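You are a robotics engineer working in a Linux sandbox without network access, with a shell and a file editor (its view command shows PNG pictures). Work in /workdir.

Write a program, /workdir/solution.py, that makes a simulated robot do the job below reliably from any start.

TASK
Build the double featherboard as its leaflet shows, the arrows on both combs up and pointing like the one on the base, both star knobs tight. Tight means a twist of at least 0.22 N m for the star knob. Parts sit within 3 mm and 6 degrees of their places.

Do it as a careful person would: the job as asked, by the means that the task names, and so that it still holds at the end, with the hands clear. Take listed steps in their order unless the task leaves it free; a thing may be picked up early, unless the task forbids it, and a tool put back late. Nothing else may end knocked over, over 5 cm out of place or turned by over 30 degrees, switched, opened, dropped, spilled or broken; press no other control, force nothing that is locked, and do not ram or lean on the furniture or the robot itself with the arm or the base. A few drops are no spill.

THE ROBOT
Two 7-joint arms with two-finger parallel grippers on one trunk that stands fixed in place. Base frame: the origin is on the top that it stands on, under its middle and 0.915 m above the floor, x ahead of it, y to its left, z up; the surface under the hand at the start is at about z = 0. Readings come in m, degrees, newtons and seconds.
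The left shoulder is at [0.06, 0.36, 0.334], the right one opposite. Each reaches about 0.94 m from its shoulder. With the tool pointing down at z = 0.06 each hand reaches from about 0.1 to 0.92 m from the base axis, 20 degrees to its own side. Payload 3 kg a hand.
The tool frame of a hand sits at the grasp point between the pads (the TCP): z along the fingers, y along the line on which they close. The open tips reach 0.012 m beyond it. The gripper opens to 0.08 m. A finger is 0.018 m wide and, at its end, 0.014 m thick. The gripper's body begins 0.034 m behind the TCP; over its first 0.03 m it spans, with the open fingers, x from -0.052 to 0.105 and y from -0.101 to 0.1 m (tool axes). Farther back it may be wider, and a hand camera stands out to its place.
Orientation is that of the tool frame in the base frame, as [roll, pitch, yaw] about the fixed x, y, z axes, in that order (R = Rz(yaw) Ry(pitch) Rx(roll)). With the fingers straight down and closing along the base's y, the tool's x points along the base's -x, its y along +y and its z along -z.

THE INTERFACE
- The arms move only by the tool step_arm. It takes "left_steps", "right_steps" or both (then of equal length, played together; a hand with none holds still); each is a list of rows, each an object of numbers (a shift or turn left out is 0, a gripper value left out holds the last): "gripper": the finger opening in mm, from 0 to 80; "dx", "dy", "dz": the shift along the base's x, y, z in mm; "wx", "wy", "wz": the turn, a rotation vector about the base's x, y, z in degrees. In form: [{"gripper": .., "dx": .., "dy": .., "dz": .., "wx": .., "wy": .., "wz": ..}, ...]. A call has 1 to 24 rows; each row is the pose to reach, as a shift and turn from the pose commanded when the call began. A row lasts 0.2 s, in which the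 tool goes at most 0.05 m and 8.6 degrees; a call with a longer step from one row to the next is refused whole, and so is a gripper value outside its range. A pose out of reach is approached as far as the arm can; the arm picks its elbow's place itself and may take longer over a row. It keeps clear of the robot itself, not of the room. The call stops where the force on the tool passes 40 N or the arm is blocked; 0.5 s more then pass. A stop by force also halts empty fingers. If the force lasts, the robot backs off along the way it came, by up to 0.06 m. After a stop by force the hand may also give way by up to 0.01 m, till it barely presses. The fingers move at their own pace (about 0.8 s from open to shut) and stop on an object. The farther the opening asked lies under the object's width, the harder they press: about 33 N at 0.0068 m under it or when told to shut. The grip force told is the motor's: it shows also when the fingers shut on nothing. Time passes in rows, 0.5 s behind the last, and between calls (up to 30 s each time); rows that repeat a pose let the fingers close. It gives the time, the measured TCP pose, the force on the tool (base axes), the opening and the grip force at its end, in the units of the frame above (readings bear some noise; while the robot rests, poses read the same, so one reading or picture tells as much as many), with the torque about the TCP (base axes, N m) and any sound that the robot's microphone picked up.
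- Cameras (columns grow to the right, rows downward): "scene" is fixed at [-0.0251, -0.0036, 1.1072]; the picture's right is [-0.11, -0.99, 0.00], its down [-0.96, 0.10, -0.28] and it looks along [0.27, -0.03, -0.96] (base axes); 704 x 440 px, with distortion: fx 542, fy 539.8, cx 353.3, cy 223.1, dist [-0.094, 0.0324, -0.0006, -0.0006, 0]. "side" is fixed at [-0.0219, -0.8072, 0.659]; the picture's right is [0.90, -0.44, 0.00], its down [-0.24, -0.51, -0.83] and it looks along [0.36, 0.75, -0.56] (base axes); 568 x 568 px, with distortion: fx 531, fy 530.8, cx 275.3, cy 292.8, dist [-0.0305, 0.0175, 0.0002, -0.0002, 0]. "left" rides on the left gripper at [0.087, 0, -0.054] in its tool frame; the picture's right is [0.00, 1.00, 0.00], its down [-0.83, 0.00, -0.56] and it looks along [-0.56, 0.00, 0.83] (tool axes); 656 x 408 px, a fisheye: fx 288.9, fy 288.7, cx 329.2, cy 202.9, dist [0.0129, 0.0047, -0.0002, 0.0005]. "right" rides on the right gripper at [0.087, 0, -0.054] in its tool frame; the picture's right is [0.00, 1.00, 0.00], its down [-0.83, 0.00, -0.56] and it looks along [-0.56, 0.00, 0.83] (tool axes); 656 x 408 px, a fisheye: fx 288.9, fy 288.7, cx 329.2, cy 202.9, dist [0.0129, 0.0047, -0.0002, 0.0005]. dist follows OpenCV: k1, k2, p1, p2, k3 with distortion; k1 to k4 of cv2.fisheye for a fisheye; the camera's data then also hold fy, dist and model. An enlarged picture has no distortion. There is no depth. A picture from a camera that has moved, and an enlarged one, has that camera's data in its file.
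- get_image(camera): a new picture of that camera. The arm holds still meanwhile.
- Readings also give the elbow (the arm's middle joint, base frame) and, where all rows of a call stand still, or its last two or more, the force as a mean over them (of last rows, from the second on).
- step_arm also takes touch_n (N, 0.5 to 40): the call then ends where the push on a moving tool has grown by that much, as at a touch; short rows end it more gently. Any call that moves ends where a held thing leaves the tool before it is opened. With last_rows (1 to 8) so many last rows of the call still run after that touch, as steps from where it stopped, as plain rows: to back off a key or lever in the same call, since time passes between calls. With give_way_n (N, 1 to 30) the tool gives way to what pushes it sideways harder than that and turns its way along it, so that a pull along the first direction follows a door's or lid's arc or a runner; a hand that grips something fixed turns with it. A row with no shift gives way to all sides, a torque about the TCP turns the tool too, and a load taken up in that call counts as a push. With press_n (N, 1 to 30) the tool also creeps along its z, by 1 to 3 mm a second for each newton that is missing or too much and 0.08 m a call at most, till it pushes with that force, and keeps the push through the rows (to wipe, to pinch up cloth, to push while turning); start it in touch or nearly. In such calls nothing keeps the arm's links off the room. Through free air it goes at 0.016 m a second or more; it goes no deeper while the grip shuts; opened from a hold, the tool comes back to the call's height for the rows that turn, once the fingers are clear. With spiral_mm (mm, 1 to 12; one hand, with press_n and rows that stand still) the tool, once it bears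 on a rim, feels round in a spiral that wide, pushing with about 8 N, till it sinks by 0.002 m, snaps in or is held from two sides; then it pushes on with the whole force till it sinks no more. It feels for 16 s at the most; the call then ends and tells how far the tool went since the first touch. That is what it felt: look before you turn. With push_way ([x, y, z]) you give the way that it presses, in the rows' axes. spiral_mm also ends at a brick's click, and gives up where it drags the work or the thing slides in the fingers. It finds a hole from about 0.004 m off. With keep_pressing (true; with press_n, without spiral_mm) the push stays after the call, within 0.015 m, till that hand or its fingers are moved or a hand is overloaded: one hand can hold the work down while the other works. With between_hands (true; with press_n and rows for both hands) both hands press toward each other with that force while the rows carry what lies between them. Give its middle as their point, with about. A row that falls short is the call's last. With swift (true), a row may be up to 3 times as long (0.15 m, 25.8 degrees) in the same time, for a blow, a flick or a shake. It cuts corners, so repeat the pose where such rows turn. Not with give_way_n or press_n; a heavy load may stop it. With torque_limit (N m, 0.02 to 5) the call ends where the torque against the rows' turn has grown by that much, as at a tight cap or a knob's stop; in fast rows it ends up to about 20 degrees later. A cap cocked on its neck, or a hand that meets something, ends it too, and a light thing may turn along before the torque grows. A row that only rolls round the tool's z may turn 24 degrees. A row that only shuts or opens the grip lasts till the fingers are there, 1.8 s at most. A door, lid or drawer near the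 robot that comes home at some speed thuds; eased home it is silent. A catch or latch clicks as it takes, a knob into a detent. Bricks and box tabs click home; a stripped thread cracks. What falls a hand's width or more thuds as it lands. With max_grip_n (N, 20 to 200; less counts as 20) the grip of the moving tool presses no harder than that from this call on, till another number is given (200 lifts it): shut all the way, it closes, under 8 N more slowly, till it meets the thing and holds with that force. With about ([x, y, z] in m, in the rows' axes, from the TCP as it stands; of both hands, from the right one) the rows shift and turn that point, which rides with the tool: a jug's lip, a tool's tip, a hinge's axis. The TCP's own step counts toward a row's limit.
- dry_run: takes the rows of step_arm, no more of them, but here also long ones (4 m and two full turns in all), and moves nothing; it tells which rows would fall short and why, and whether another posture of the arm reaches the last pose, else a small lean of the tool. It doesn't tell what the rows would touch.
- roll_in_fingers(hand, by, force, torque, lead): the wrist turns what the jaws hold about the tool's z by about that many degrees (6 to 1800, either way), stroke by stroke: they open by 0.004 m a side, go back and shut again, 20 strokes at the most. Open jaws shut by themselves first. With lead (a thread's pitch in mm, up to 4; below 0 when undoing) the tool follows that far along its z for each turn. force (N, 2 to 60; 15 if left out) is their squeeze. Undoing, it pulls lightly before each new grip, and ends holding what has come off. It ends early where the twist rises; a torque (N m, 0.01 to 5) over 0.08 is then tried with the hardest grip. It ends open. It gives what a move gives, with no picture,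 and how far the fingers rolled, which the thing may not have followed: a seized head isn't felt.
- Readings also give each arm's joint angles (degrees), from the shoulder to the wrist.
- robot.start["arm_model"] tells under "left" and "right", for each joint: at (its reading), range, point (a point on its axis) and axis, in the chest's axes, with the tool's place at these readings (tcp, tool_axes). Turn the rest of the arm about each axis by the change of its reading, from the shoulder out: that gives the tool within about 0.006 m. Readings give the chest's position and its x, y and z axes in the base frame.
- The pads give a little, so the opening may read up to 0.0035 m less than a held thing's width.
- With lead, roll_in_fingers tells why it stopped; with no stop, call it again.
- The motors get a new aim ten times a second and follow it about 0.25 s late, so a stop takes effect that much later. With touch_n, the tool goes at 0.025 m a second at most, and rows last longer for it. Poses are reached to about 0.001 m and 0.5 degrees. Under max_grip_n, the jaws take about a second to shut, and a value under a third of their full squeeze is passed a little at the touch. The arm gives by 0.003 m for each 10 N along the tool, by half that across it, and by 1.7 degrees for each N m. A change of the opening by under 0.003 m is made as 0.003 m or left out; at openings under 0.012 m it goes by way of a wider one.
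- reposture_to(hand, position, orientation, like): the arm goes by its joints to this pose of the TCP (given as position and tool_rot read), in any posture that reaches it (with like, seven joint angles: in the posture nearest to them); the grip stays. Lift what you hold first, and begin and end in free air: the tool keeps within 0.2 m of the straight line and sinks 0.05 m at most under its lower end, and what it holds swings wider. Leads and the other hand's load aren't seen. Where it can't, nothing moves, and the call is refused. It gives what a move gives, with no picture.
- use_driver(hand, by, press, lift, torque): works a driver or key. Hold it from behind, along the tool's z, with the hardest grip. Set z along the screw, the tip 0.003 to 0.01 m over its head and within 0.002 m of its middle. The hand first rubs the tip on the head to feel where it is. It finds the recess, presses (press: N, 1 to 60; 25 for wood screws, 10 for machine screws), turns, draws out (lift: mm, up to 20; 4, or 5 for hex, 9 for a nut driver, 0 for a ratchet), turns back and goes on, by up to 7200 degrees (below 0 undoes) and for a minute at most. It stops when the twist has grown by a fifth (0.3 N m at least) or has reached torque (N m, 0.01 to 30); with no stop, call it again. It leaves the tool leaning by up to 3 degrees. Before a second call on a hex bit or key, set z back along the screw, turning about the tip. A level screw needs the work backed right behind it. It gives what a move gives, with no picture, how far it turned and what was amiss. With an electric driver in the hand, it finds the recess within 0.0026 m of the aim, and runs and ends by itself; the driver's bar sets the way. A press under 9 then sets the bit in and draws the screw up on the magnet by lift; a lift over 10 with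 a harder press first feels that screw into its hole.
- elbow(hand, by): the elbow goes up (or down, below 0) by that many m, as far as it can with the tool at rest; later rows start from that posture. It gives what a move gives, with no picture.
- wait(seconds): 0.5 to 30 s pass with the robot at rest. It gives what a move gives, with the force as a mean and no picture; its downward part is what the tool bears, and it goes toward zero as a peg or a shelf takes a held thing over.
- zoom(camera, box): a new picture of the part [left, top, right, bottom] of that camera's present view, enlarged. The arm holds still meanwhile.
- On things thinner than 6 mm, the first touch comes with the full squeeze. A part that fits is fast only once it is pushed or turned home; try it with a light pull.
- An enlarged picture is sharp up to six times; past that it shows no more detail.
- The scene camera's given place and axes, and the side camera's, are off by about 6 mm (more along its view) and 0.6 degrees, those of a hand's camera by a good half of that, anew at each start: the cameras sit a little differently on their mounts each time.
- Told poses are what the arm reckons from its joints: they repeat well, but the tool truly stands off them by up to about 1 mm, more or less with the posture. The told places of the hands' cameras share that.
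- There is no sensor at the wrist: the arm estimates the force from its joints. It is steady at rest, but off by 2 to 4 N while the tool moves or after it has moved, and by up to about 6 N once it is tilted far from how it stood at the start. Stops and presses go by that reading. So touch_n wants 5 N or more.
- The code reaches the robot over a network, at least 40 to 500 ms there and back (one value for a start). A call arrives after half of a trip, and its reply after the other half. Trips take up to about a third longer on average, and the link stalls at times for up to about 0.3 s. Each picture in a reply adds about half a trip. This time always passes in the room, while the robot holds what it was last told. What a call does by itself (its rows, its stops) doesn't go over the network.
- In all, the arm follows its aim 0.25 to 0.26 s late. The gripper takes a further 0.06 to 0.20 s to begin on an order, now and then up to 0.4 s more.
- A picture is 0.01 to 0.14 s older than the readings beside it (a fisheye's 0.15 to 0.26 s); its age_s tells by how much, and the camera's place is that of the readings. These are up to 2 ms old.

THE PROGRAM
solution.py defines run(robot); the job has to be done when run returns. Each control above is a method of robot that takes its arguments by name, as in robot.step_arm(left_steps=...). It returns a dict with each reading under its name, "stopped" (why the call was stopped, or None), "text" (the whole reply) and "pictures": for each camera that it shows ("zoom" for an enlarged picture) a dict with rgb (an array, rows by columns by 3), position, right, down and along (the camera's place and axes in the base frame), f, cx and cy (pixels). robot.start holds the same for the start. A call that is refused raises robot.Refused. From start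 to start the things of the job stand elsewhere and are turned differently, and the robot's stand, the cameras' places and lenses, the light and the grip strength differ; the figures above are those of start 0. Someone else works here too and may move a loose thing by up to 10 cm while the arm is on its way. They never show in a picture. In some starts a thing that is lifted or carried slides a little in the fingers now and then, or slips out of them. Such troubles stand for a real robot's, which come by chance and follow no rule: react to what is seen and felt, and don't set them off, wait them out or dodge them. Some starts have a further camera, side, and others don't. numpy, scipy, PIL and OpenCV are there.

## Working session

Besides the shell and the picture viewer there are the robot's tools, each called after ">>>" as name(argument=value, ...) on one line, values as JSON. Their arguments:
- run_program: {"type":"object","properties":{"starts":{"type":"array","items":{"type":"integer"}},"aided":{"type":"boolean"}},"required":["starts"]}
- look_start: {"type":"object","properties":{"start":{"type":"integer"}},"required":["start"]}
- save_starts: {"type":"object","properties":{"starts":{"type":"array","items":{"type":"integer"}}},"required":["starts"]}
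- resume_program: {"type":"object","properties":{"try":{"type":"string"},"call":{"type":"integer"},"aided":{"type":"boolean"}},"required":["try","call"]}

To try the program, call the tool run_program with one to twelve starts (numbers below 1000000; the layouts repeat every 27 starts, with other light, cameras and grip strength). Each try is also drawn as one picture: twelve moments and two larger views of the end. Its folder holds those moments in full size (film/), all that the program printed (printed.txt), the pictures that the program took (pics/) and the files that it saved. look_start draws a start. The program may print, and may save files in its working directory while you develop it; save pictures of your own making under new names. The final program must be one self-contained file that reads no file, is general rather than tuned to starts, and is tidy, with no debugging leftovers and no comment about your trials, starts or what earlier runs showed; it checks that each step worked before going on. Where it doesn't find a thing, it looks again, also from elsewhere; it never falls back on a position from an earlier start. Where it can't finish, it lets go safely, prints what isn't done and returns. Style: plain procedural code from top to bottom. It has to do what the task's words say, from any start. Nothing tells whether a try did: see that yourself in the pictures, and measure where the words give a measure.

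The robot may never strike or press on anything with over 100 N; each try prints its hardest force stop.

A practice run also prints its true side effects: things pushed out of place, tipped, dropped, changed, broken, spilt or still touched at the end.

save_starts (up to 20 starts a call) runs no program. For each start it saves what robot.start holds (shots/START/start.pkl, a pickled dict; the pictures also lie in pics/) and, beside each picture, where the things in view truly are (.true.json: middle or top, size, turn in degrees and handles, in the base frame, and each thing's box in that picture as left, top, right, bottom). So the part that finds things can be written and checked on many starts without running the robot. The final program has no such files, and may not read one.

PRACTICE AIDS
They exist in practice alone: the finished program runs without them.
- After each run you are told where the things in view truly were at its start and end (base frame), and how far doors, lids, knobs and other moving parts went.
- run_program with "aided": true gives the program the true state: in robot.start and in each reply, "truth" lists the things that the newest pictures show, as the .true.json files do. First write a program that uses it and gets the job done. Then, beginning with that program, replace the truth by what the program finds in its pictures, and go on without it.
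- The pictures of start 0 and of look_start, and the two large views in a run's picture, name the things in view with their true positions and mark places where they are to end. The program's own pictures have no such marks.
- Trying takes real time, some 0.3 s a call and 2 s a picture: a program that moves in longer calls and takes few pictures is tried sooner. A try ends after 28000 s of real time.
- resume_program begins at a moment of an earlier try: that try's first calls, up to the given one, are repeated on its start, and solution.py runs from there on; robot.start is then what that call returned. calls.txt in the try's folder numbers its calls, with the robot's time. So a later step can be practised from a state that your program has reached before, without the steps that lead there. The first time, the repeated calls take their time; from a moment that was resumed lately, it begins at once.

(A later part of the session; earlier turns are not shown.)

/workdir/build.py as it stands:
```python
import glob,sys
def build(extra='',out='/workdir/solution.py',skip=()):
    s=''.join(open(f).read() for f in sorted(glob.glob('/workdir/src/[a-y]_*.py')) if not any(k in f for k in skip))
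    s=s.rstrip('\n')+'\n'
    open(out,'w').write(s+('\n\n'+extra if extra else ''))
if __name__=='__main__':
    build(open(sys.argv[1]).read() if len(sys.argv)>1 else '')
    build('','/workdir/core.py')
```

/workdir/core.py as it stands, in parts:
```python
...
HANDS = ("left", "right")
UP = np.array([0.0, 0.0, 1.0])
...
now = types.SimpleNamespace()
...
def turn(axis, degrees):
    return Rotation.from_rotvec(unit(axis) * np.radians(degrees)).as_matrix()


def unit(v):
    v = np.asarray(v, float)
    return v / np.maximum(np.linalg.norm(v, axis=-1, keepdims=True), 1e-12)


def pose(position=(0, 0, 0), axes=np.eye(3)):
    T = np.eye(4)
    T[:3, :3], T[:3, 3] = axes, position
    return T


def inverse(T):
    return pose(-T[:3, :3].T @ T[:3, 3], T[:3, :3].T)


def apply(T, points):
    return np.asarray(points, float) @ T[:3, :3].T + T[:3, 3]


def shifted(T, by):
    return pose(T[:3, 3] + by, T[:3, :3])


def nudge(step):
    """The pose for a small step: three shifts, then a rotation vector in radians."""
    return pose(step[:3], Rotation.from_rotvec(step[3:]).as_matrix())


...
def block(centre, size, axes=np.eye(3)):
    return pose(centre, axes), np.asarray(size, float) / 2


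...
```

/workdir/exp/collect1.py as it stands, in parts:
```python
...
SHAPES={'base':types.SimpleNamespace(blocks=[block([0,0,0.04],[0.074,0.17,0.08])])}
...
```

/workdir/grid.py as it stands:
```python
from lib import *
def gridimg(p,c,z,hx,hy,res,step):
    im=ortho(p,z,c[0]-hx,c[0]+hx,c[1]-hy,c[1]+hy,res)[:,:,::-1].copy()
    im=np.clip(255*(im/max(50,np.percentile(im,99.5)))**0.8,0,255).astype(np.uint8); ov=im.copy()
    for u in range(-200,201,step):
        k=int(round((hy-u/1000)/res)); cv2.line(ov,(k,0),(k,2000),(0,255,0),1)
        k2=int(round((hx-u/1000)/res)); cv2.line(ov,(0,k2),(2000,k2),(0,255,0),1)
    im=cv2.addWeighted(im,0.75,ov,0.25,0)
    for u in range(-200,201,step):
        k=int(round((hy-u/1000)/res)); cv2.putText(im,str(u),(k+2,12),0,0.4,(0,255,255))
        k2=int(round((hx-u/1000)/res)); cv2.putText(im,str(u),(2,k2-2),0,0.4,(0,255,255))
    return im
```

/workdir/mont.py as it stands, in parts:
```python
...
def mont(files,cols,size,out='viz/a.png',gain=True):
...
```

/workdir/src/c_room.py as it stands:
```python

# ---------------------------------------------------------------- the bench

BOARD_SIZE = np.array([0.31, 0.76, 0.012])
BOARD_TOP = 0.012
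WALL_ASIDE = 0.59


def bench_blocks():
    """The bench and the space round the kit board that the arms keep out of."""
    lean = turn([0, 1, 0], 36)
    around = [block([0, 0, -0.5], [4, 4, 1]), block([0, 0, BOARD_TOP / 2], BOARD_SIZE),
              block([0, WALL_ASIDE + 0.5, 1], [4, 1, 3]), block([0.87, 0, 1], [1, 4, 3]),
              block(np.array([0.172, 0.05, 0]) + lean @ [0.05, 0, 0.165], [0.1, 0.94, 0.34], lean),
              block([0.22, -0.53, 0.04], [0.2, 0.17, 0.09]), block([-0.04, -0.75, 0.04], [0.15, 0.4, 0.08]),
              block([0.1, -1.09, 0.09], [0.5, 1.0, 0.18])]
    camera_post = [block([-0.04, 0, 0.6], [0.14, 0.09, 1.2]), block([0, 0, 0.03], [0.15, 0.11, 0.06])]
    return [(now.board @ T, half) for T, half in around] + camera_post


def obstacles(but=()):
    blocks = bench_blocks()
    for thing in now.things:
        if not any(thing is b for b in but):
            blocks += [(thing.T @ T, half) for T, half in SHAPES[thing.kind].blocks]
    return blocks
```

View /workdir/viz/a.png

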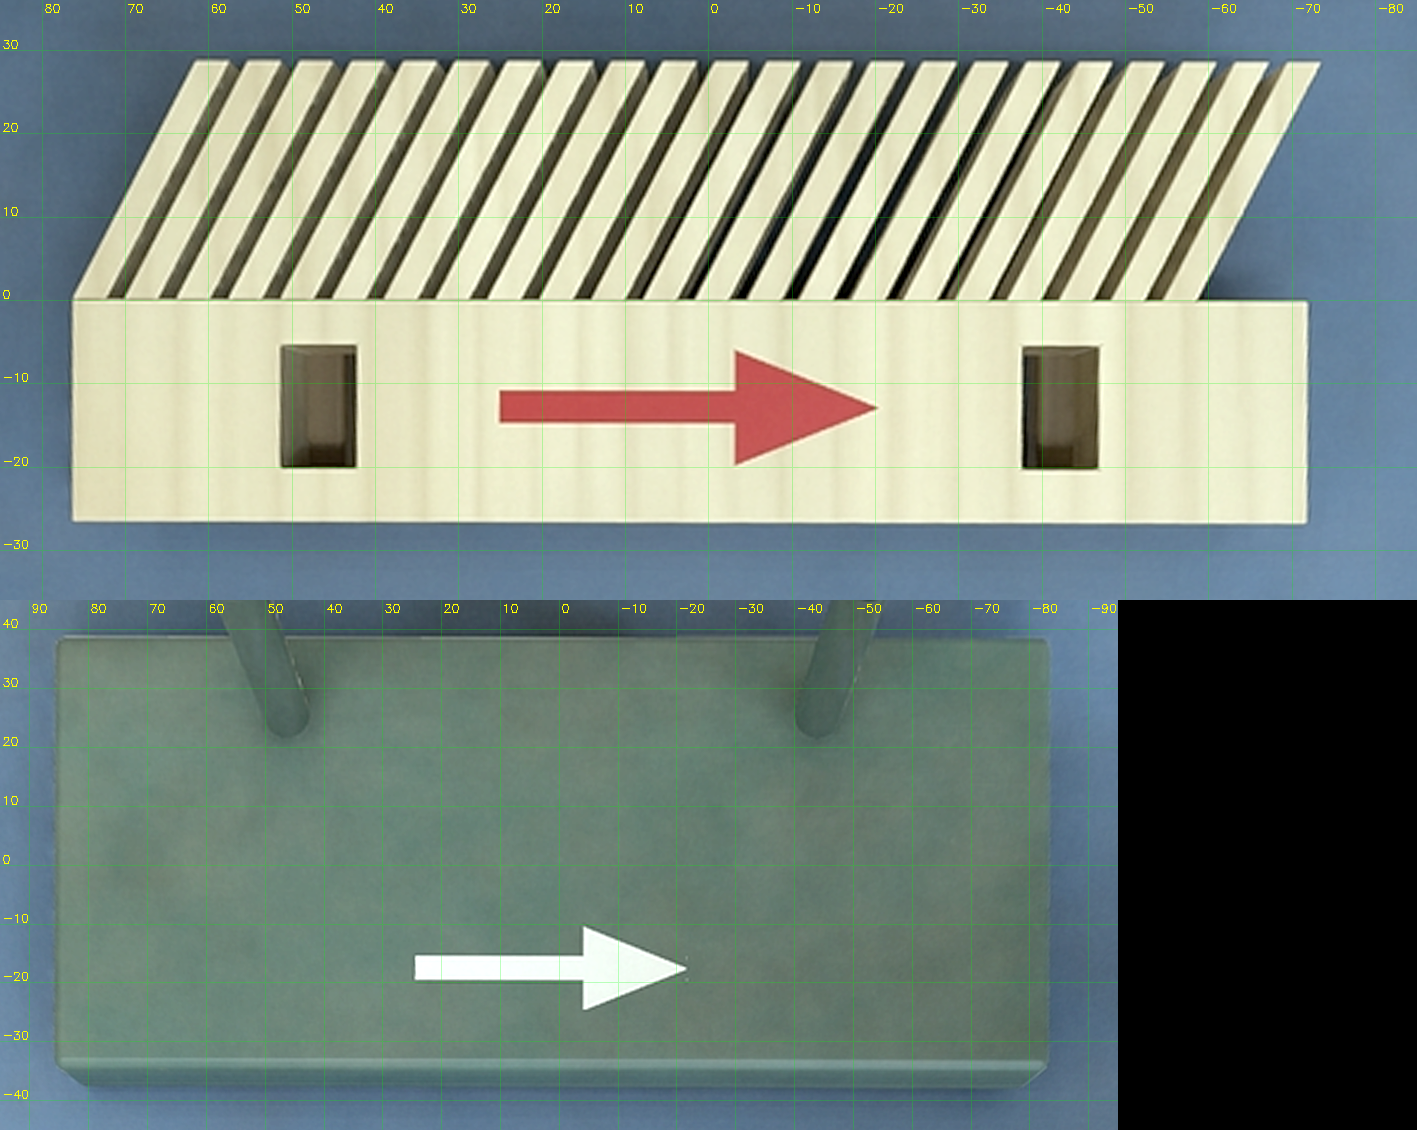

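```bash
cd /workdir; cat > src/c_shapes.py <<'E'

# ---------------------------------------------------------------- the parts
# A shape is a table of edge points: place, direction, the normals of the two faces that meet
# there, and whether the edge is sharp (a smooth one shows only on the outline). Sizes in mm.

def edge_rows(a, b, normal_1, normal_2, sharp, spacing):
    count = max(1, round(np.linalg.norm(b - a) / spacing))
    places = a + (b - a) * ((np.arange(count) + 0.5) / count)[:, None]
    return np.c_[places / 1000, np.tile(np.r_[unit(b - a), normal_1, normal_2, sharp], (count, 1))]


def loft(rings, spacing, sharp_rings=None):
    """Edges of a solid given by anticlockwise polygons (z, corners), from the bottom up."""
    rings = [np.c_[corners, np.full(len(corners), z)] for z, corners in rings]
    sides = [unit(np.cross(np.roll(low, -1, 0) - low, high - low)) for low, high in zip(rings, rings[1:])]
    faces = [np.tile(-UP, (len(rings[0]), 1))] + sides + [np.tile(UP, (len(rings[0]), 1))]
    rows = []
    for k, ring in enumerate(rings):
        for i in range(len(ring)):
            sharp = sharp_rings is None or k in sharp_rings
            rows.append(edge_rows(ring[i], ring[(i + 1) % len(ring)], faces[k][i], faces[k + 1][i], sharp, spacing))
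            if k < len(sides):
                corner = sides[k][i - 1] @ sides[k][i] < 0.6
                rows.append(edge_rows(ring[i], rings[k + 1][i], sides[k][i - 1], sides[k][i], corner, spacing))
    return np.vstack(rows)


def marking(corners, z, facing, spacing, closed=True):
    """Edges of a figure on a flat face: a printed arrow, or the rim of a hole."""
    ring = np.c_[corners, np.full(len(corners), z)]
    pairs = zip(ring if closed else ring[:-1], np.roll(ring, -1, 0))
    return np.vstack([edge_rows(a, b, facing * UP, facing * UP, True, spacing) for a, b in pairs])


def circle(radius, count=48, lobes=0.0, y=0.0):
    a = 2 * np.pi * np.arange(count) / count
    return (radius + lobes * np.cos(6 * a))[:, None] * np.c_[np.cos(a), np.sin(a)] + [0, y]


def rectangle(x0, x1, y0, y1):
    return np.array([[x0, y0], [x1, y0], [x1, y1], [x0, y1]], float)


def arrow(x, length, head=17.5, width=7.0, shaft=2.0):
    tail, neck = length / 2, head - length / 2
    return np.array([[-shaft, tail], [-shaft, neck], [-width, neck], [0, -tail], [width, neck], [shaft, neck], [shaft, tail]]) + [x, 0]


def mm_block(x0, x1, y0, y1, z0, z1):
    low, high = np.array([x0, y0, z0]) / 1000, np.array([x1, y1, z1]) / 1000
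    return block((low + high) / 2, high - low)


def shape(edges, blocks, rounds, balls):
    """Blocks are what the arms avoid; rounds (y, radius, lobes, z0, z1), or else the blocks, hide edges."""
    return types.SimpleNamespace(edges=np.vstack(edges), blocks=blocks, rounds=np.array(rounds, float) / 1000,
                                 balls=np.array(balls, float) / 1000)

E
cat > src/d_see.py <<'E'

# ---------------------------------------------------------------- pictures

def camera_pose(picture):
    """Where the camera truly is: the told place, mended by what is known of its mount."""
    u, _, vt = np.linalg.svd(np.array([picture["right"], picture["down"], picture["along"]], float).T)
    return pose(picture["position"], u @ vt) @ now.mount[picture["camera"]]


def through_lens(picture, points):
    """Pixels of points given in the camera's frame."""
    x, y, z = np.moveaxis(points, -1, 0)
    if picture.get("model") == "fisheye":
        k, r = picture["dist"], np.hypot(x, y) + 1e-12
        t = np.arctan2(r, z)
        scale = t * (1 + k[0] * t ** 2 + k[1] * t ** 4 + k[2] * t ** 6 + k[3] * t ** 8) / r
        a, b = x * scale, y * scale
    else:
        a, b = x / np.maximum(z, 1e-6), y / np.maximum(z, 1e-6)
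        if "dist" in picture:
            k1, k2, p1, p2, k3 = picture["dist"]
            r2 = np.minimum(a * a + b * b, 2.0)
            scale = 1 + k1 * r2 + k2 * r2 ** 2 + k3 * r2 ** 3
            a, b = a * scale + 2 * p1 * a * b + p2 * (r2 + 2 * a * a), b * scale + p1 * (r2 + 2 * b * b) + 2 * p2 * a * b
    return np.stack([picture["f"] * a + picture["cx"], picture.get("fy", picture["f"]) * b + picture["cy"]], -1)


def pixels(picture, points):
    return through_lens(picture, apply(inverse(camera_pose(picture)), points))


def sample(image, uv):
    uv = uv.astype(np.float32)
    return cv2.remap(image, uv[..., 0], uv[..., 1], cv2.INTER_LINEAR, borderMode=cv2.BORDER_REPLICATE)


def in_picture(picture, uv, border=3):
    height, width = picture["rgb"].shape[:2]
    inside = ((uv > border) & (uv < np.array([width, height]) - border - 1)).all(-1)
    if picture.get("model") == "fisheye":
        inside &= np.hypot(uv[..., 0] - picture["cx"], uv[..., 1] - picture["cy"]) < 1.08 * picture["f"]
    return inside


def make_view(picture, centre, reach, grain):
    """The picture redrawn as by a plain camera aimed at centre, with pixels of that grain (m) there."""
    target = apply(inverse(camera_pose(picture)), centre)
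    distance, z = np.linalg.norm(target), unit(target)
    x = unit(np.cross([0, 1, 0], z))
    aim, f, half = np.array([x, np.cross(z, x), z]).T, distance / grain, int(reach / grain)
    across = np.arange(-half, half + 1.0)
    rays = np.stack(np.broadcast_arrays(across[None], across[:, None], f), -1) @ aim.T
    uv = through_lens(picture, rays)
    stretch = np.linalg.norm(uv[half, half + 1] - uv[half, half])
    image = cv2.GaussianBlur(picture["rgb"].astype(np.float32), (0, 0), max(0.6, 0.8 * stretch))
    image, valid = sample(image, uv), in_picture(picture, uv)
    dx, dy = (cv2.Sobel(image, -1, *d, scale=1 / 8) for d in ((1, 0), (0, 1)))
    energy = (dx * dx + dy * dy).sum(-1)
    noise = np.sqrt(np.percentile(energy[valid], 40)) + 0.05 if valid.any() else 1.0
    field = np.stack([(dx * dx - dy * dy).sum(-1), 2 * (dx * dy).sum(-1)], -1) / (energy + (4 * noise) ** 2)[..., None]
    return types.SimpleNamespace(picture=picture, aim=pose(axes=aim), f=f, half=half, grain=grain, image=image,
                                 valid=valid, noise=noise, field=(field * valid[..., None]).astype(np.float32))


def view_pose(view):
    return camera_pose(view.picture) @ view.aim


def view_pixels(view, points):
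    inside = apply(inverse(view_pose(view)), points)
    return view.f * inside[:, :2] / inside[:, 2:] + view.half


# ---------------------------------------------------------------- fitting shapes to pictures

def behind_blocks(points, eye, blocks, grow):
    """Which points have a block between themselves and the eye."""
    hidden = np.zeros(len(points), bool)
    for T, half in blocks:
        start = (points - T[:3, 3]) @ T[:3, :3]
        way = (eye - points) @ T[:3, :3] + 1e-12
        near, far = (-half - grow - start) / way, (half + grow - start) / way
        enter, leave = np.minimum(near, far).max(1), np.maximum(near, far).min(1)
        hidden |= (enter < leave) & (leave > 0) & (enter < 1)
    return hidden


def behind_shape(points, eye, kind, T, grow):
    """Which points are hidden by a part at pose T."""
    form = SHAPES[kind]
    points, eye = apply(inverse(T), points), apply(inverse(T), eye)
    hidden = behind_blocks(points, eye, form.slabs, grow)
    way = eye - points + 1e-12
    for y, radius, lobes, z0, z1 in form.rounds:
        ends = np.sort((np.array([z0 - grow, z1 + grow]) - points[:, 2:]) / way[:, 2:], 1)
        nearest = -((points[:, :2] - [0, y]) * way[:, :2]).sum(1) / (way[:, :2] ** 2).sum(1)
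        span = (radius + lobes) / np.linalg.norm(way[:, :2], axis=1)
        enter = np.maximum(np.maximum(ends[:, 0], 0), nearest - span)
        leave = np.minimum(ends[:, 1], nearest + span)
        on_way = points[:, None, :2] - [0, y] + np.linspace(enter, leave, 9).T[..., None] * way[:, None, :2]
        rim = radius + grow + lobes * np.cos(6 * np.arctan2(on_way[..., 1], on_way[..., 0]))
        hidden |= (enter < leave) & (np.linalg.norm(on_way, axis=-1) < rim).any(1)
    return hidden


def visible_edges(view, kind, T, others=()):
    """The edge points of a part that this view shows: places, pixels, normals in the picture, rows."""
    edges, eye = SHAPES[kind].edges, view_pose(view)[:3, 3]
    towards = apply(inverse(T), eye) - edges[:, :3]
    front_1, front_2 = (towards * edges[:, 6:9]).sum(1) > 0, (towards * edges[:, 9:12]).sum(1) > 0
    rows = np.flatnonzero((front_1 != front_2) | (front_1 & (edges[:, 12] > 0)))
    points = apply(T, edges[rows, :3])
    uv = view_pixels(view, points)
    along = view_pixels(view, points + 1e-4 * edges[rows, 3:6] @ T[:3, :3].T) - uv
    at = np.clip(uv.round().astype(int), 0, 2 * view.half)
    shown = (np.abs(uv - view.half) < view.half - 3).all(1) & view.valid[at[:, 1], at[:, 0]]
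    shown &= np.linalg.norm(along, axis=1) > 0.3e-4 / view.grain
    shown &= ~behind_shape(points, eye, kind, T, -0.0004) & ~behind_blocks(points, eye, view.picture["hiders"], 0.0)
    for thing in others:
        shown &= ~behind_shape(points, eye, thing.kind, thing.T, -0.0002)
    return points[shown], uv[shown], unit(along[shown][:, ::-1] * [1, -1]), rows[shown]


def doubled(normals):
    return np.c_[normals[:, 0] ** 2 - normals[:, 1] ** 2, 2 * normals[:, 0] * normals[:, 1]]


def edge_offsets(view, kind, T, search, others=()):
    """For each visible edge point: its place, the way across it, how far off the picture's edge is, a weight."""
    points, uv, normals, rows = visible_edges(view, kind, T, others)
    if len(points) < 6:
        return np.zeros((0, 3)), np.zeros((0, 3)), np.zeros(0), np.zeros(0), rows[:0]
    steps = np.arange(-search - 2, search + 2.1, 0.5)
    lines = uv[:, None] + steps[None, :, None] * normals[:, None]
    beside = (normals[:, ::-1] * [1, -1])[:, None]
    strips = [sample(view.image, lines + k * beside) for k in (-1.5, 0, 1.5)]
    profile = sum(strips) / 3
    across = np.linalg.norm(profile[:, 2:] - profile[:, :-2], axis=-1)
    lengthwise = np.linalg.norm(strips[2] - strips[0], axis=-1)[:, 1:-1] / 3
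    steps = steps[1:-1]
    peak = (across[:, 1:-1] >= across[:, :-2]) & (across[:, 1:-1] > across[:, 2:])
    quality = across ** 2 / (across ** 2 + 9 * lengthwise ** 2 + (3 * view.noise) ** 2)
    merit = (quality * across ** 0.3 * np.exp(-(steps / search) ** 2))[:, 1:-1] * peak
    i, k = np.arange(len(points)), merit.argmax(1) + 1
    before, top, after = across[i, k - 1], across[i, k], across[i, k + 1]
    offset = steps[k] + 0.25 * np.clip((after - before) / np.maximum(2 * top - before - after, 1e-6), -1, 1)
    V = view_pose(view)
    depth = (points - V[:3, 3]) @ V[:3, 2]
    way = np.c_[normals, -((uv - view.half) * normals).sum(1) / view.f] @ V[:3, :3].T
    return points, way, offset * depth / view.f, quality[i, k] * peak.any(1), rows


def support(view, kind, T, others=()):
    """The share of a part's visible edges that the picture bears out, and their number."""
    _, _, offsets, weights, _ = edge_offsets(view, kind, T, 2.0, others)
    return (weights * np.exp(-(offsets / (1.3 * view.grain)) ** 2)).sum() / max(len(offsets), 1), len(offsets)


def edge_equations(view, kind, T, search, others):
    points, way, offsets, weights, _ = edge_offsets(view, kind, T, search, others)
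    weights = weights / (1 + (offsets / (0.35 * search * view.grain)) ** 2) ** 2 / (2 * view.grain) ** 2
    return points, way, offsets, weights


def refine(views, kind, T, slack, frame=np.eye(3), searches=(6, 4, 3, 2, 2), others=(), anchor=None):
    """Moves a part's pose till its edges lie on the pictures' edges.

    slack says how far it may stray from the anchor pose: three shifts (mm), three turns (degrees), in the frame's axes.
    """
    anchor = T if anchor is None else anchor
    stiffness = np.diag(np.r_[np.array(slack[:3]) / 1000, np.radians(slack[3:])] ** -2.0)
    for search in searches:
        middle = middle_of(kind, T)
        strayed = np.r_[(middle - middle_of(kind, anchor)) @ frame,
                        Rotation.from_matrix(T[:3, :3] @ anchor[:3, :3].T).as_rotvec() @ frame]
        H, b = stiffness.copy(), -stiffness @ strayed
        for view in views:
            points, way, offsets, weights = edge_equations(view, kind, T, search, others)
            J = np.c_[way @ frame, np.cross(points - middle, way) @ frame]
            H, b = H + J.T @ (J * weights[:, None]), b + J.T @ (weights * offsets)
        step = np.linalg.solve(H, b)
        T = pose(middle) @ nudge(np.r_[frame @ step[:3], frame @ step[3:]]) @ pose(-middle) @ T
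    return T


def middle_of(kind, T):
    return apply(T, SHAPES[kind].middle)


def slide_match(view, kind, T, within, others=()):
    """Slides a part's outline over the view. Returns the best match and the pose, moved level, that gives it."""
    _, uv, normals, _ = visible_edges(view, kind, T, others)
    if len(uv) < 15:
        return 0.0, T
    span = int(within / view.grain)
    if not hasattr(view, "soft"):
        view.soft = cv2.GaussianBlur(view.field, (0, 0), 0.8)
    at = uv.round().astype(int)
    low = at.min(0)
    stencil = np.zeros((*(at.max(0) - low + 1)[::-1], 2), np.float32)
    np.add.at(stencil, (at[:, 1] - low[1], at[:, 0] - low[0]), doubled(normals) / len(uv))
    padded = cv2.copyMakeBorder(view.soft, span, span, span, span, cv2.BORDER_CONSTANT)
    region = padded[low[1]:low[1] + stencil.shape[0] + 2 * span, low[0]:low[0] + stencil.shape[1] + 2 * span]
    _, best, _, where = cv2.minMaxLoc(cv2.matchTemplate(region, stencil, cv2.TM_CCORR))
    middle, V = middle_of(kind, T), view_pose(view)
    ray = V[:3, :3] @ np.r_[view_pixels(view, middle[None])[0] + where - span - view.half, view.f]
    return best, shifted(T, V[:3, 3] + ray * (middle[2] - V[2, 3]) / ray[2] - middle)

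E
mv src/c_room.py src/c2_room.tmp; cp src/c2_room.tmp src/e_room.py; rm src/c2_room.tmp
python3 - <<'E'
import re
s=open('/workdir/src/c_shapes.py').read()
s=s[:s.index('def shape(')]
s+='''def shape(edges, middle, slabs=(), rounds=(), blocks=None, balls=()):
    """Slabs and rounds (y, radius, lobes, z0, z1) hide edges; the arms avoid the blocks; balls cover it when held."""
    return types.SimpleNamespace(edges=np.vstack(edges), middle=np.array(middle) / 1000, slabs=slabs,
                                 rounds=np.array(rounds, float) / 1000, blocks=blocks or slabs,
                                 balls=np.array(balls, float) / 1000)

'''
open('/workdir/src/c_shapes.py','w').write(s)
E
cat > dims.py <<'E'
import pickle,numpy as np,cv2,types,sys
import core as C
from core import *
np.set_printoptions(precision=3,suppress=True,linewidth=150)
d0=dict(bt=14,bx0=-60.5,bx1=13.5,by=85,sy=45,sr=4,sh=79,sc=1.0,sci=1.0,ax=-43.8,al=47,ah=17.7,aw=7.1,ash=2.05,bb=0.6,
  cx0=-13.5,cx1=13.5,cy=75,ct=14,slx=7.5,sly=4.6,slc=45,ftip=42.5,fsl=14.8,fend=-62,cax=0,cal=46,cah=17.5,caw=7,cash=2,
  kr=17.2,kl=2.3,ki=1.5,kz0=12,kz1=13.5,kz2=22.5,kz3=24,kh=10,
  wr=12,wh=4.3,wt=2,pr=11,ph=4.5,pt=20)
def shapes(d):
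    g=types.SimpleNamespace(**d)
    R=lambda i:rectangle(g.bx0+i,g.bx1-i,-g.by+i,g.by-i)
    base=[loft([(0,R(0)),(g.bt-g.bb,R(0)),(g.bt,R(g.bb))],3.1,sharp_rings=[]),marking(arrow(g.ax,g.al,g.ah,g.aw,g.ash),g.bt,1,1.53)]
    for y in (-g.sy,g.sy): base.append(loft([(g.bt,circle(g.sr,24,y=y)),(g.sh-g.sc,circle(g.sr,24,y=y)),(g.sh,circle(g.sr-g.sci,24,y=y))],2.03,sharp_rings=[3]))
    out=np.array([[g.cx0,-g.cy],[g.cx1,-g.cy],[g.cx1,g.fend],[g.ftip,g.fend-g.fsl],[g.ftip,g.cy-g.fsl],[g.cx1,g.cy],[g.cx0,g.cy]])
    comb=[loft([(0,out),(g.ct,out)],3.1),marking(arrow(g.cax,g.cal,g.cah,g.caw,g.cash),g.ct,1,1.53)]
    for y in (-g.slc,g.slc):
        for z,f in ((0,-1),(g.ct,1)): comb.append(marking(rectangle(-g.slx,g.slx,y-g.sly,y+g.sly),z,f,1.53))
    star=lambda i:circle(g.kr-i,72,g.kl)
    knob=[loft([(g.kz0,star(g.ki)),(g.kz1,star(0)),(g.kz2,star(0)),(g.kz3,star(g.ki))],1.53,[0,3]),loft([(0,circle(g.kh)),(g.kz0,circle(g.kh))],1.53)]
    ring=lambda r,h,t:[loft([(0,circle(r)),(t,circle(r))],1.53),marking(circle(h,24),0,-1,1.53),marking(circle(h,24),t,1,1.53)]
    return dict(base=shape(base,[0,0,30],[mm_block(g.bx0,g.bx1,-85,85,0,g.bt)],[[y,4,0,0,79] for y in (-45,45)]),
      comb=shape(comb,[14.5,0,7],[mm_block(-13.5,13.5,-75,75,0,14),mm_block(13.5,42.5,-62,60,0,14)]),
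      knob=shape(knob,[0,0,12],rounds=[[0,g.kh,0,0,12],[0,g.kr-0.3,g.kl,13,23]]),
      washer=shape(ring(g.wr,g.wh,g.wt),[0,0,1],rounds=[[0,12,0,0,2]]),spacer=shape(ring(g.pr,g.ph,g.pt),[0,0,10],rounds=[[0,11,0,0,20]]))
def draw(view,kind,T,size=420):
    im=np.clip(255*(view.image/np.percentile(view.image,99.5))**0.8,0,255).astype(np.uint8)[:,:,::-1]
    s=size/im.shape[0]; im=cv2.resize(im,(size,size))
    for u in visible_edges(view,kind,T)[1]: cv2.circle(im,tuple(((u+0.5)*s-0.5).round().astype(int)),1,(0,0,255),-1)
    return im
if __name__=='__main__':
    D=pickle.load(open('runs/005_start0/data.pkl','rb'))
    now.mount=dict(left=np.eye(4),right=np.eye(4)); C.SHAPES=shapes(d0)
    things=[['base',pose([0.3105,0,0.012])],['comb',pose([0.2705,0.235,0.02])],['knob',pose([0.367,-0.086,0.012],turn(UP,4))],['washer',pose([0.36,-0.235,0.02])],['spacer',pose([0.45,-0.34,0.012])],['comb',pose([0.4295,0.235,0.034],turn([0,1,0],180))]]
    obs=[]
    for d in D:
        k=int(np.argmin([np.linalg.norm(middle_of(*t)-d['X']) for t in things])); p=d['zoom']; p['camera']=d['hand']; p['hiders']=[]
        big=things[k][0] in('base','comb')
        obs.append((k,d['hand'],make_view(p,np.array(d['X']),0.1 if big else 0.03,0.00033 if big else 0.00013)))
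    fits=[]
    for k,h,v in obs:
        s,T=slide_match(v,*things[k],0.008); T=refine([v],things[k][0],T,[9,9,3,1,1,5]); fits.append(T)
        print(k,h,round(s,2),(T[:3,3]-things[k][1][:3,3])*1000,support(v,things[k][0],T))
    names=list(d0); d=dict(d0); nt=len(things); N=12+6*nt+len(names)
    targets=[None]*len(obs)
    for it,search in enumerate([0,0,0,6,5,4,3,3,3,2.5,2.5,2,2]):
        C.SHAPES=S0=shapes(d); dS={n:shapes({**d,n:d[n]+1e-4}) for n in names} if search else {}
        H=np.zeros((N,N)); b=np.zeros(N); rms=[]
        for j,(k,h,v) in enumerate(obs):
            kind,T=things[k]; Cp=camera_pose(v.picture)
            if search:
                P,way,off,w,rows=edge_offsets(v,kind,T,search); w=w/(1+(off/(0.35*search*v.grain))**2)**2/(2*v.grain)**2
            else:
                if targets[j] is None:
                    P,way,off,w,rows=edge_offsets(v,kind,fits[j],2); targets[j]=(rows,apply(inverse(Cp),P),way@Cp[:3,:3])
                rows,Pc,wc=targets[j]; P=apply(T,S0[kind].edges[rows,:3]); way=wc@Cp[:3,:3].T; off=((apply(Cp,Pc)-P)*way).sum(1); w=np.full(len(P),1e6)
            J=np.zeros((len(P),N)); o=6*HANDS.index(h)
            J[:,o:o+6]=-np.c_[way@Cp[:3,:3],np.cross(P-Cp[:3,3],way)@Cp[:3,:3]]
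            J[:,12+6*k:18+6*k]=np.c_[way,np.cross(P-T[:3,3],way)]
            for i,n in enumerate(dS):
                if dS[n][kind].edges.shape==S0[kind].edges.shape:
                    J[:,12+6*nt+i]=(((dS[n][kind].edges[rows,:3]-S0[kind].edges[rows,:3])/1e-4@T[:3,:3].T)*way).sum(1)
            H+=J.T@(J*w[:,None]); b+=J.T@(w*off); rms.append(np.sqrt((w*off**2).sum()/w.sum())*1000)
        pr=np.r_[np.tile([4e-3]*3+[0.01]*3,2),np.tile([5e-3]*3+[1e-4,1e-4,0.05],nt),np.full(len(names),1.0)]
        pr[12+6*nt+names.index('cx0')]=pr[12+6*nt+names.index('wt')]=pr[12+6*nt+names.index('kz3')]=0.01
        pr[12+6*nt+names.index('sh')]=0.01
        H+=np.diag(pr**-2.); b[12+6*nt:]-=np.array([d[n]-d0[n] for n in names])/pr[12+6*nt:]**2
        s=np.linalg.solve(H,b)
        for i,h in enumerate(HANDS): now.mount[h]=now.mount[h]@nudge(s[6*i:6*i+6])
        for k in range(nt):
            T=things[k][1]; things[k][1]=pose(T[:3,3]+s[12+6*k:15+6*k],nudge(s[12+6*k:18+6*k])[:3,:3]@T[:3,:3])
        for i,n in enumerate(names): d[n]+=s[12+6*nt+i]
    print(np.array(rms)); print({n:round(float(v),2) for n,v in d.items()})
    for h in HANDS: print(h,now.mount[h][:3,3]*1000,Rotation.from_matrix(now.mount[h][:3,:3]).as_rotvec(degrees=True))
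    for k,T in things: print(k,T[:3,3]*1000,Rotation.from_matrix(T[:3,:3]).as_rotvec(degrees=True))
    C.SHAPES=shapes(d)
    for k,h,v in obs:
        T=refine([v],things[k][0],things[k][1],[9,9,0.01,.01,.01,5]); print(k,h,(T[:3,3]-things[k][1][:3,3])*1000,round(support(v,things[k][0],T)[0],2),end=' | ')
    pickle.dump((now.mount,things,d),open('fit0.pkl','wb'))
    from mont import mont
    mont([draw(obs[j][2],*things[obs[j][0]]) for j in (1,2,5,7,9,10,13,15)],4,420,gain=False)
E
python3 build.py; python3 dims.py
```

```text
0 right 0.71 [ 1.286  1.319 -0.655] (np.float64(0.6924224138731907), 329)
0 right 0.52 [ 2.917  1.356 -0.706] (np.float64(0.5645036206263148), 401)
0 right 0.54 [-0.546  3.245  0.176] (np.float64(0.6319753324103536), 406)
0 right 0.56 [ 1.932 -2.356 -0.073] (np.float64(0.6045573036080445), 389)
0 right 0.57 [-2.586 -0.271  0.113] (np.float64(0.6244919998512705), 406)
0 right 0.44 [2.198 4.494 0.534] (np.float64(0.5734852102495774), 407)
1 right 0.76 [ 1.47   1.344 -2.349] (np.float64(0.7820102754168828), 271)
1 right 0.64 [-0.94   2.731 -1.603] (np.float64(0.7448362782840953), 315)
1 right 0.7 [-2.521 -0.42  -1.382] (np.float64(0.7849752357950535), 334)
2 right 0.63 [0.658 1.746 2.268] (np.float64(0.5771422271666597), 144)
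2 right 0.52 [-1.183  0.358  1.43 ] (np.float64(0.3934509988787056), 173)
2 right 0.57 [-0.323 -0.926  1.118] (np.float64(0.4044713789567272), 174)
3 right 0.87 [ 1.223  1.711 -1.797] (np.float64(0.8575904562963551), 85)
3 right 0.77 [-1.166  2.051 -0.928] (np.float64(0.8154288161435607), 96)
4 right 0.85 [ 1.359  1.633 -1.933] (np.float64(0.9345025110858983), 86)
4 right 0.71 [ 0.286  2.773 -1.381] (np.float64(0.9164929566082152), 120)
0 left 0.57 [-2.556 -0.588  1.748] (np.float64(0.5671200509501729), 335)
0 left 0.33 [-3.39 -0.6   2.05] (np.float64(0.4226903305278932), 401)
0 left 0.42 [-0.504 -2.593  1.319] (np.float64(0.4717358871631763), 381)
0 left 0.52 [-1.597  2.854  1.79 ] (np.float64(0.6043946139052538), 380)
0 left 0.4 [1.324 0.782 1.111] (np.float64(0.44935923983395387), 406)
0 left 0.38 [-3.661  1.325  0.293] (np.float64(0.41493180078613146), 394)
5 left 0.57 [-3.172 -0.897  2.834] (np.float64(0.7553376147480254), 210)
5 left 0.49 [-1.587  0.523  0.551] (np.float64(0.44244269340035286), 244)
[0.135 0.148 0.138 0.139 0.11  0.131 0.057 0.084 0.076 0.036 0.042 0.043 0.027 0.027 0.023 0.026 0.115 0.124 0.21  0.142 0.164 0.158 0.072 0.07 ]
{'bt': 14.31, 'bx0': -60.44, 'bx1': 13.6, 'by': 85.02, 'sy': 45.41, 'sr': 3.94, 'sh': 79.0, 'sc': 1.77, 'sci': 1.63, 'ax': -43.81, 'al': 46.96, 'ah': 18.09, 'aw': 7.26, 'ash': 2.09, 'bb': 0.06, 'cx0': -13.5, 'cx1': 13.69, 'cy': 75.54, 'ct': 13.96, 'slx': 8.12, 'sly': 4.66, 'slc': 45.38, 'ftip': 42.92, 'fsl': 15.03, 'fend': -62.0, 'cax': 0.49, 'cal': 46.39, 'cah': 17.69, 'caw': 7.0, 'cash': 1.98, 'kr': 17.91, 'kl': 2.12, 'ki': 1.75, 'kz0': 12.0, 'kz1': 13.85, 'kz2': 21.97, 'kz3': 24.0, 'kh': 9.79, 'wr': 12.14, 'wh': 4.4, 'wt': 2.0, 'pr': 11.11, 'ph': 4.51, 'pt': 20.16}
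left [0.73  2.102 1.982] [-0.007  0.163 -0.058]
right [-2.383  0.911 -3.997] [ 0.396  0.351 -0.046]
base [310.318   0.368  12.794] [ 0.007 -0.006  0.065]
comb [270.374 235.171  20.2  ] [0.001 0.001 0.013]
knob [367.21  -85.611  12.41 ] [-0.    -0.     4.056]
washer [ 360.297 -234.744   20.377] [-0.    -0.    -0.301]
spacer [ 450.425 -339.863   12.374] [-0.     0.001  0.337]
comb [429.329 235.415  33.951] [ -0.047 179.999   0.007]
0 right [-0.005 -0.413  0.   ] 0.72 | 0 right [0.436 0.136 0.   ] 0.58 | 0 right [ 0.198 -0.084 -0.   ] 0.66 | 0 right [ 0.147  0.029 -0.   ] 0.54 | 0 right [-0.041 -0.082 -0.   ] 0.63 | 0 right [0.306 0.418 0.   ] 0.51 | 1 right [-0.028  0.035  0.   ] 0.86 | 1 right [ 0.045 -0.044 -0.   ] 0.81 | 1 right [-0.04  -0.008  0.   ] 0.77 | 2 right [-0.003  0.012  0.   ] 0.71 | 2 right [ 0.026 -0.009 -0.   ] 0.55 | 2 right [-0.015 -0.012 -0.   ] 0.6 | 3 right [0.008 0.003 0.   ] 0.86 | 3 right [-0.008 -0.001 -0.   ] 0.83 | 4 right [-0.008  0.003  0.   ] 0.93 | 4 right [ 0.006 -0.001 -0.   ] 0.91 | 0 left [ 0.058  0.116 -0.   ] 0.61 | 0 left [-0.082  0.243  0.   ] 0.46 | 0 left [-0.65   0.115 -0.   ] 0.48 | 0 left [-0.133 -0.872  0.   ] 0.6 | 0 left [-1.04  -0.912  0.   ] 0.5 | 0 left [-0.243 -0.411  0.   ] 0.38 | 5 left [-0.01  -0.009  0.   ] 0.78 | 5 left [ 0.011  0.013 -0.   ] 0.76 | 
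```

View /workdir/viz/a.png

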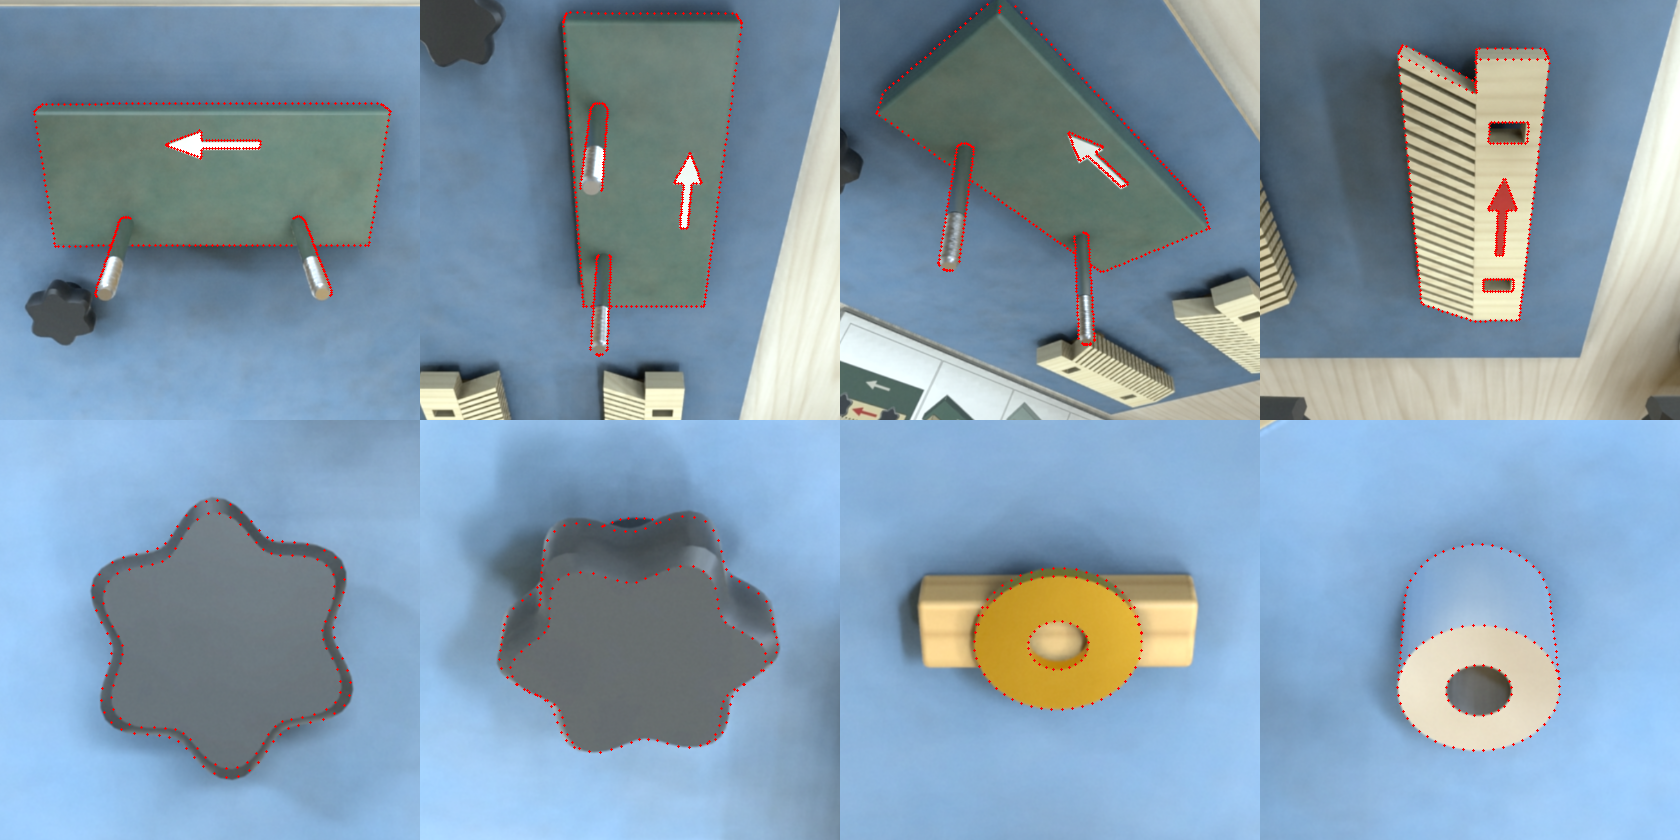

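```bash
cd /workdir; cat > dims2.py <<'E'
from dims import *
D=pickle.load(open('runs/005_start0/data.pkl','rb'))
now.mount,things,d=pickle.load(open('fit0.pkl','rb'))
fixed=dict(cy=75,by=85,wr=12,pr=11,kz3=24,wt=2,ct=14,pt=20,cx0=-13.5,sh=79)
d.update(fixed); d['bb']=0.5; C.SHAPES=shapes(d); dd=dict(d)
obs=[]
for x in D:
    k=int(np.argmin([np.linalg.norm(middle_of(*t)-x['X']) for t in things])); p=x['zoom']; p['camera']=x['hand']; p['hiders']=[]
    big=things[k][0] in('base','comb')
    obs.append([things[k][0],make_view(p,np.array(x['X']),0.1 if big else 0.03,0.0003 if big else 0.00012),things[k][1].copy(),things[k][1].copy()])
names=[n for n in d if n not in fixed]; N=6*len(obs)+len(names)
for it,search in enumerate([6,5,4,3,3,3,2.5,2.5,2,2,2,2]):
    C.SHAPES=S0=shapes(d); dS={n:shapes({**d,n:d[n]+1e-4}) for n in names}
    H=np.zeros((N,N)); b=np.zeros(N); rms=[]; o=6*len(obs)
    for j,(kind,v,T,T0) in enumerate(obs):
        P,way,off,w,rows=edge_offsets(v,kind,T,search); w=w/(1+(off/(0.35*search*v.grain))**2)**2/(v.grain)**2
        J=np.zeros((len(P),N)); J[:,6*j:6*j+6]=np.c_[way,np.cross(P-T[:3,3],way)]
        for i,n in enumerate(names):
            if dS[n][kind].edges.shape==S0[kind].edges.shape:
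                J[:,o+i]=(((dS[n][kind].edges[rows,:3]-S0[kind].edges[rows,:3])/1e-4@T[:3,:3].T)*way).sum(1)
        H+=J.T@(J*w[:,None]); b+=J.T@(w*off); rms.append(np.sqrt((w*off**2).sum()/w.sum())*1000)
        pr=np.array([1e-3]*3+[0.003,0.003,0.003])**-2.
        H[6*j:6*j+6,6*j:6*j+6]+=np.diag(pr); b[6*j:6*j+6]-=pr*np.r_[T[:3,3]-T0[:3,3],Rotation.from_matrix(T[:3,:3]@T0[:3,:3].T).as_rotvec()]
    H[o:,o:]+=np.eye(len(names))*4; b[o:]-=4*np.array([d[n]-dd[n] for n in names])
    s=np.linalg.solve(H,b)
    for j,x in enumerate(obs): x[2]=pose(x[2][:3,3]+s[6*j:6*j+3],nudge(s[6*j:6*j+6])[:3,:3]@x[2][:3,:3])
    for i,n in enumerate(names): d[n]+=s[o+i]
print(np.array(rms)); print({n:round(float(v),2) for n,v in d.items()})
for kind,v,T,T0 in obs: print(kind,v.picture['camera'],T[:3,3]*1000,Rotation.from_matrix(T[:3,:3]@T0[:3,:3].T).as_rotvec(degrees=True),round(support(v,kind,T)[0],2))
# knob profile from above
from grid import gridimg
p=dict(D[9]['zoom']); Cp=camera_pose(p); p.update(position=Cp[:3,3],right=Cp[:3,0],down=Cp[:3,1],along=Cp[:3,2])
T=obs[9][2]
ang=np.radians(np.arange(0,360,0.4)+4); rr=np.arange(0.011,0.022,0.00004)
X=np.stack(np.broadcast_arrays(T[0,3]+rr[:,None]*np.cos(ang),T[1,3]+rr[:,None]*np.sin(ang),T[2,3]+0.023),-1)
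im=sample(p['rgb'],pixels(D[9]['zoom'],X))[:,:,::-1].copy(); im=np.clip(im*3.,0,255).astype(np.uint8)
for r in range(12,22): k=int((r/1000-0.011)/0.00004); cv2.line(im,(0,k),(900,k),(0,120,0)); cv2.putText(im,str(r),(2,k),0,0.4,(0,0,255))
cv2.imwrite('viz/a.png',im)
E
python3 dims2.py
```

```text
[0.09  0.083 0.085 0.075 0.086 0.08  0.066 0.063 0.078 0.037 0.038 0.038 0.026 0.024 0.021 0.02  0.092 0.081 0.087 0.096 0.098 0.091 0.051 0.054]
{'bt': 15.06, 'bx0': -60.56, 'bx1': 13.88, 'by': 85.0, 'sy': 45.48, 'sr': 3.98, 'sh': 79.0, 'sc': 2.45, 'sci': 2.74, 'ax': -43.47, 'al': 46.76, 'ah': 17.98, 'aw': 7.28, 'ash': 2.09, 'bb': 1.08, 'cx0': -13.5, 'cx1': 13.58, 'cy': 75.0, 'ct': 14.0, 'slx': 8.03, 'sly': 4.62, 'slc': 45.06, 'ftip': 42.62, 'fsl': 14.93, 'fend': -61.59, 'cax': 0.46, 'cal': 46.23, 'cah': 17.64, 'caw': 6.93, 'cash': 1.95, 'kr': 18.09, 'kl': 2.13, 'ki': 1.94, 'kz0': 12.0, 'kz1': 12.93, 'kz2': 21.8, 'kz3': 24.0, 'kh': 9.74, 'wr': 12.0, 'wh': 4.35, 'wt': 2.0, 'pr': 11.0, 'ph': 4.47, 'pt': 20.0}
base right [309.989   0.004  13.178] [-0.149  0.23  -0.06 ] 0.76
base right [310.622   0.335  12.037] [-0.122 -0.06  -0.167] 0.67
base right [310.445   0.091  13.006] [ 0.033 -0.09  -0.02 ] 0.71
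base right [310.452   0.33   12.901] [ 0.228  0.078 -0.042] 0.74
base right [309.813   0.173  11.762] [-0.113  0.076 -0.16 ] 0.72
base right [310.556   0.647  13.021] [-0.1    0.072 -0.101] 0.72
comb right [270.316 235.164  21.572] [ 0.138  0.091 -0.016] 0.84
comb right [270.543 234.448  20.882] [-0.047  0.027  0.022] 0.84
comb right [271.318 235.029  21.258] [ 0.023 -0.145  0.012] 0.77
knob right [367.198 -85.605  12.603] [ 0.004 -0.021 -0.016] 0.7
knob right [367.213 -85.749  12.545] [-0.043  0.027 -0.051] 0.62
knob right [367.201 -85.634  12.368] [-0.017 -0.053  0.01 ] 0.72
washer right [ 360.118 -234.765   21.968] [ 0.003 -0.02   0.   ] 0.86
washer right [ 360.32  -235.691   21.612] [ 0.002 -0.001 -0.   ] 0.85
spacer right [ 450.198 -339.872   14.028] [ 0.031  0.112 -0.   ] 0.93
spacer right [ 450.025 -340.574   13.496] [-0.021  0.105  0.001] 0.92
base left [310.191   0.395  12.754] [-0.18   0.001 -0.066] 0.62
base left [309.463   0.621  13.386] [0.09  0.099 0.022] 0.49
base left [309.247   0.084  13.054] [ 0.148  0.009 -0.048] 0.59
base left [309.996   0.026  12.74 ] [-0.025 -0.008  0.025] 0.61
base left [308.711  -0.732  11.772] [-0.086  0.071 -0.003] 0.56
base left [309.571   0.111  12.26 ] [-0.079  0.086  0.027] 0.54
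comb left [428.993 235.376  35.37 ] [ 0.053 -0.028  0.007] 0.8
comb left [429.195 236.143  34.832] [-0.02   0.05   0.006] 0.77
```

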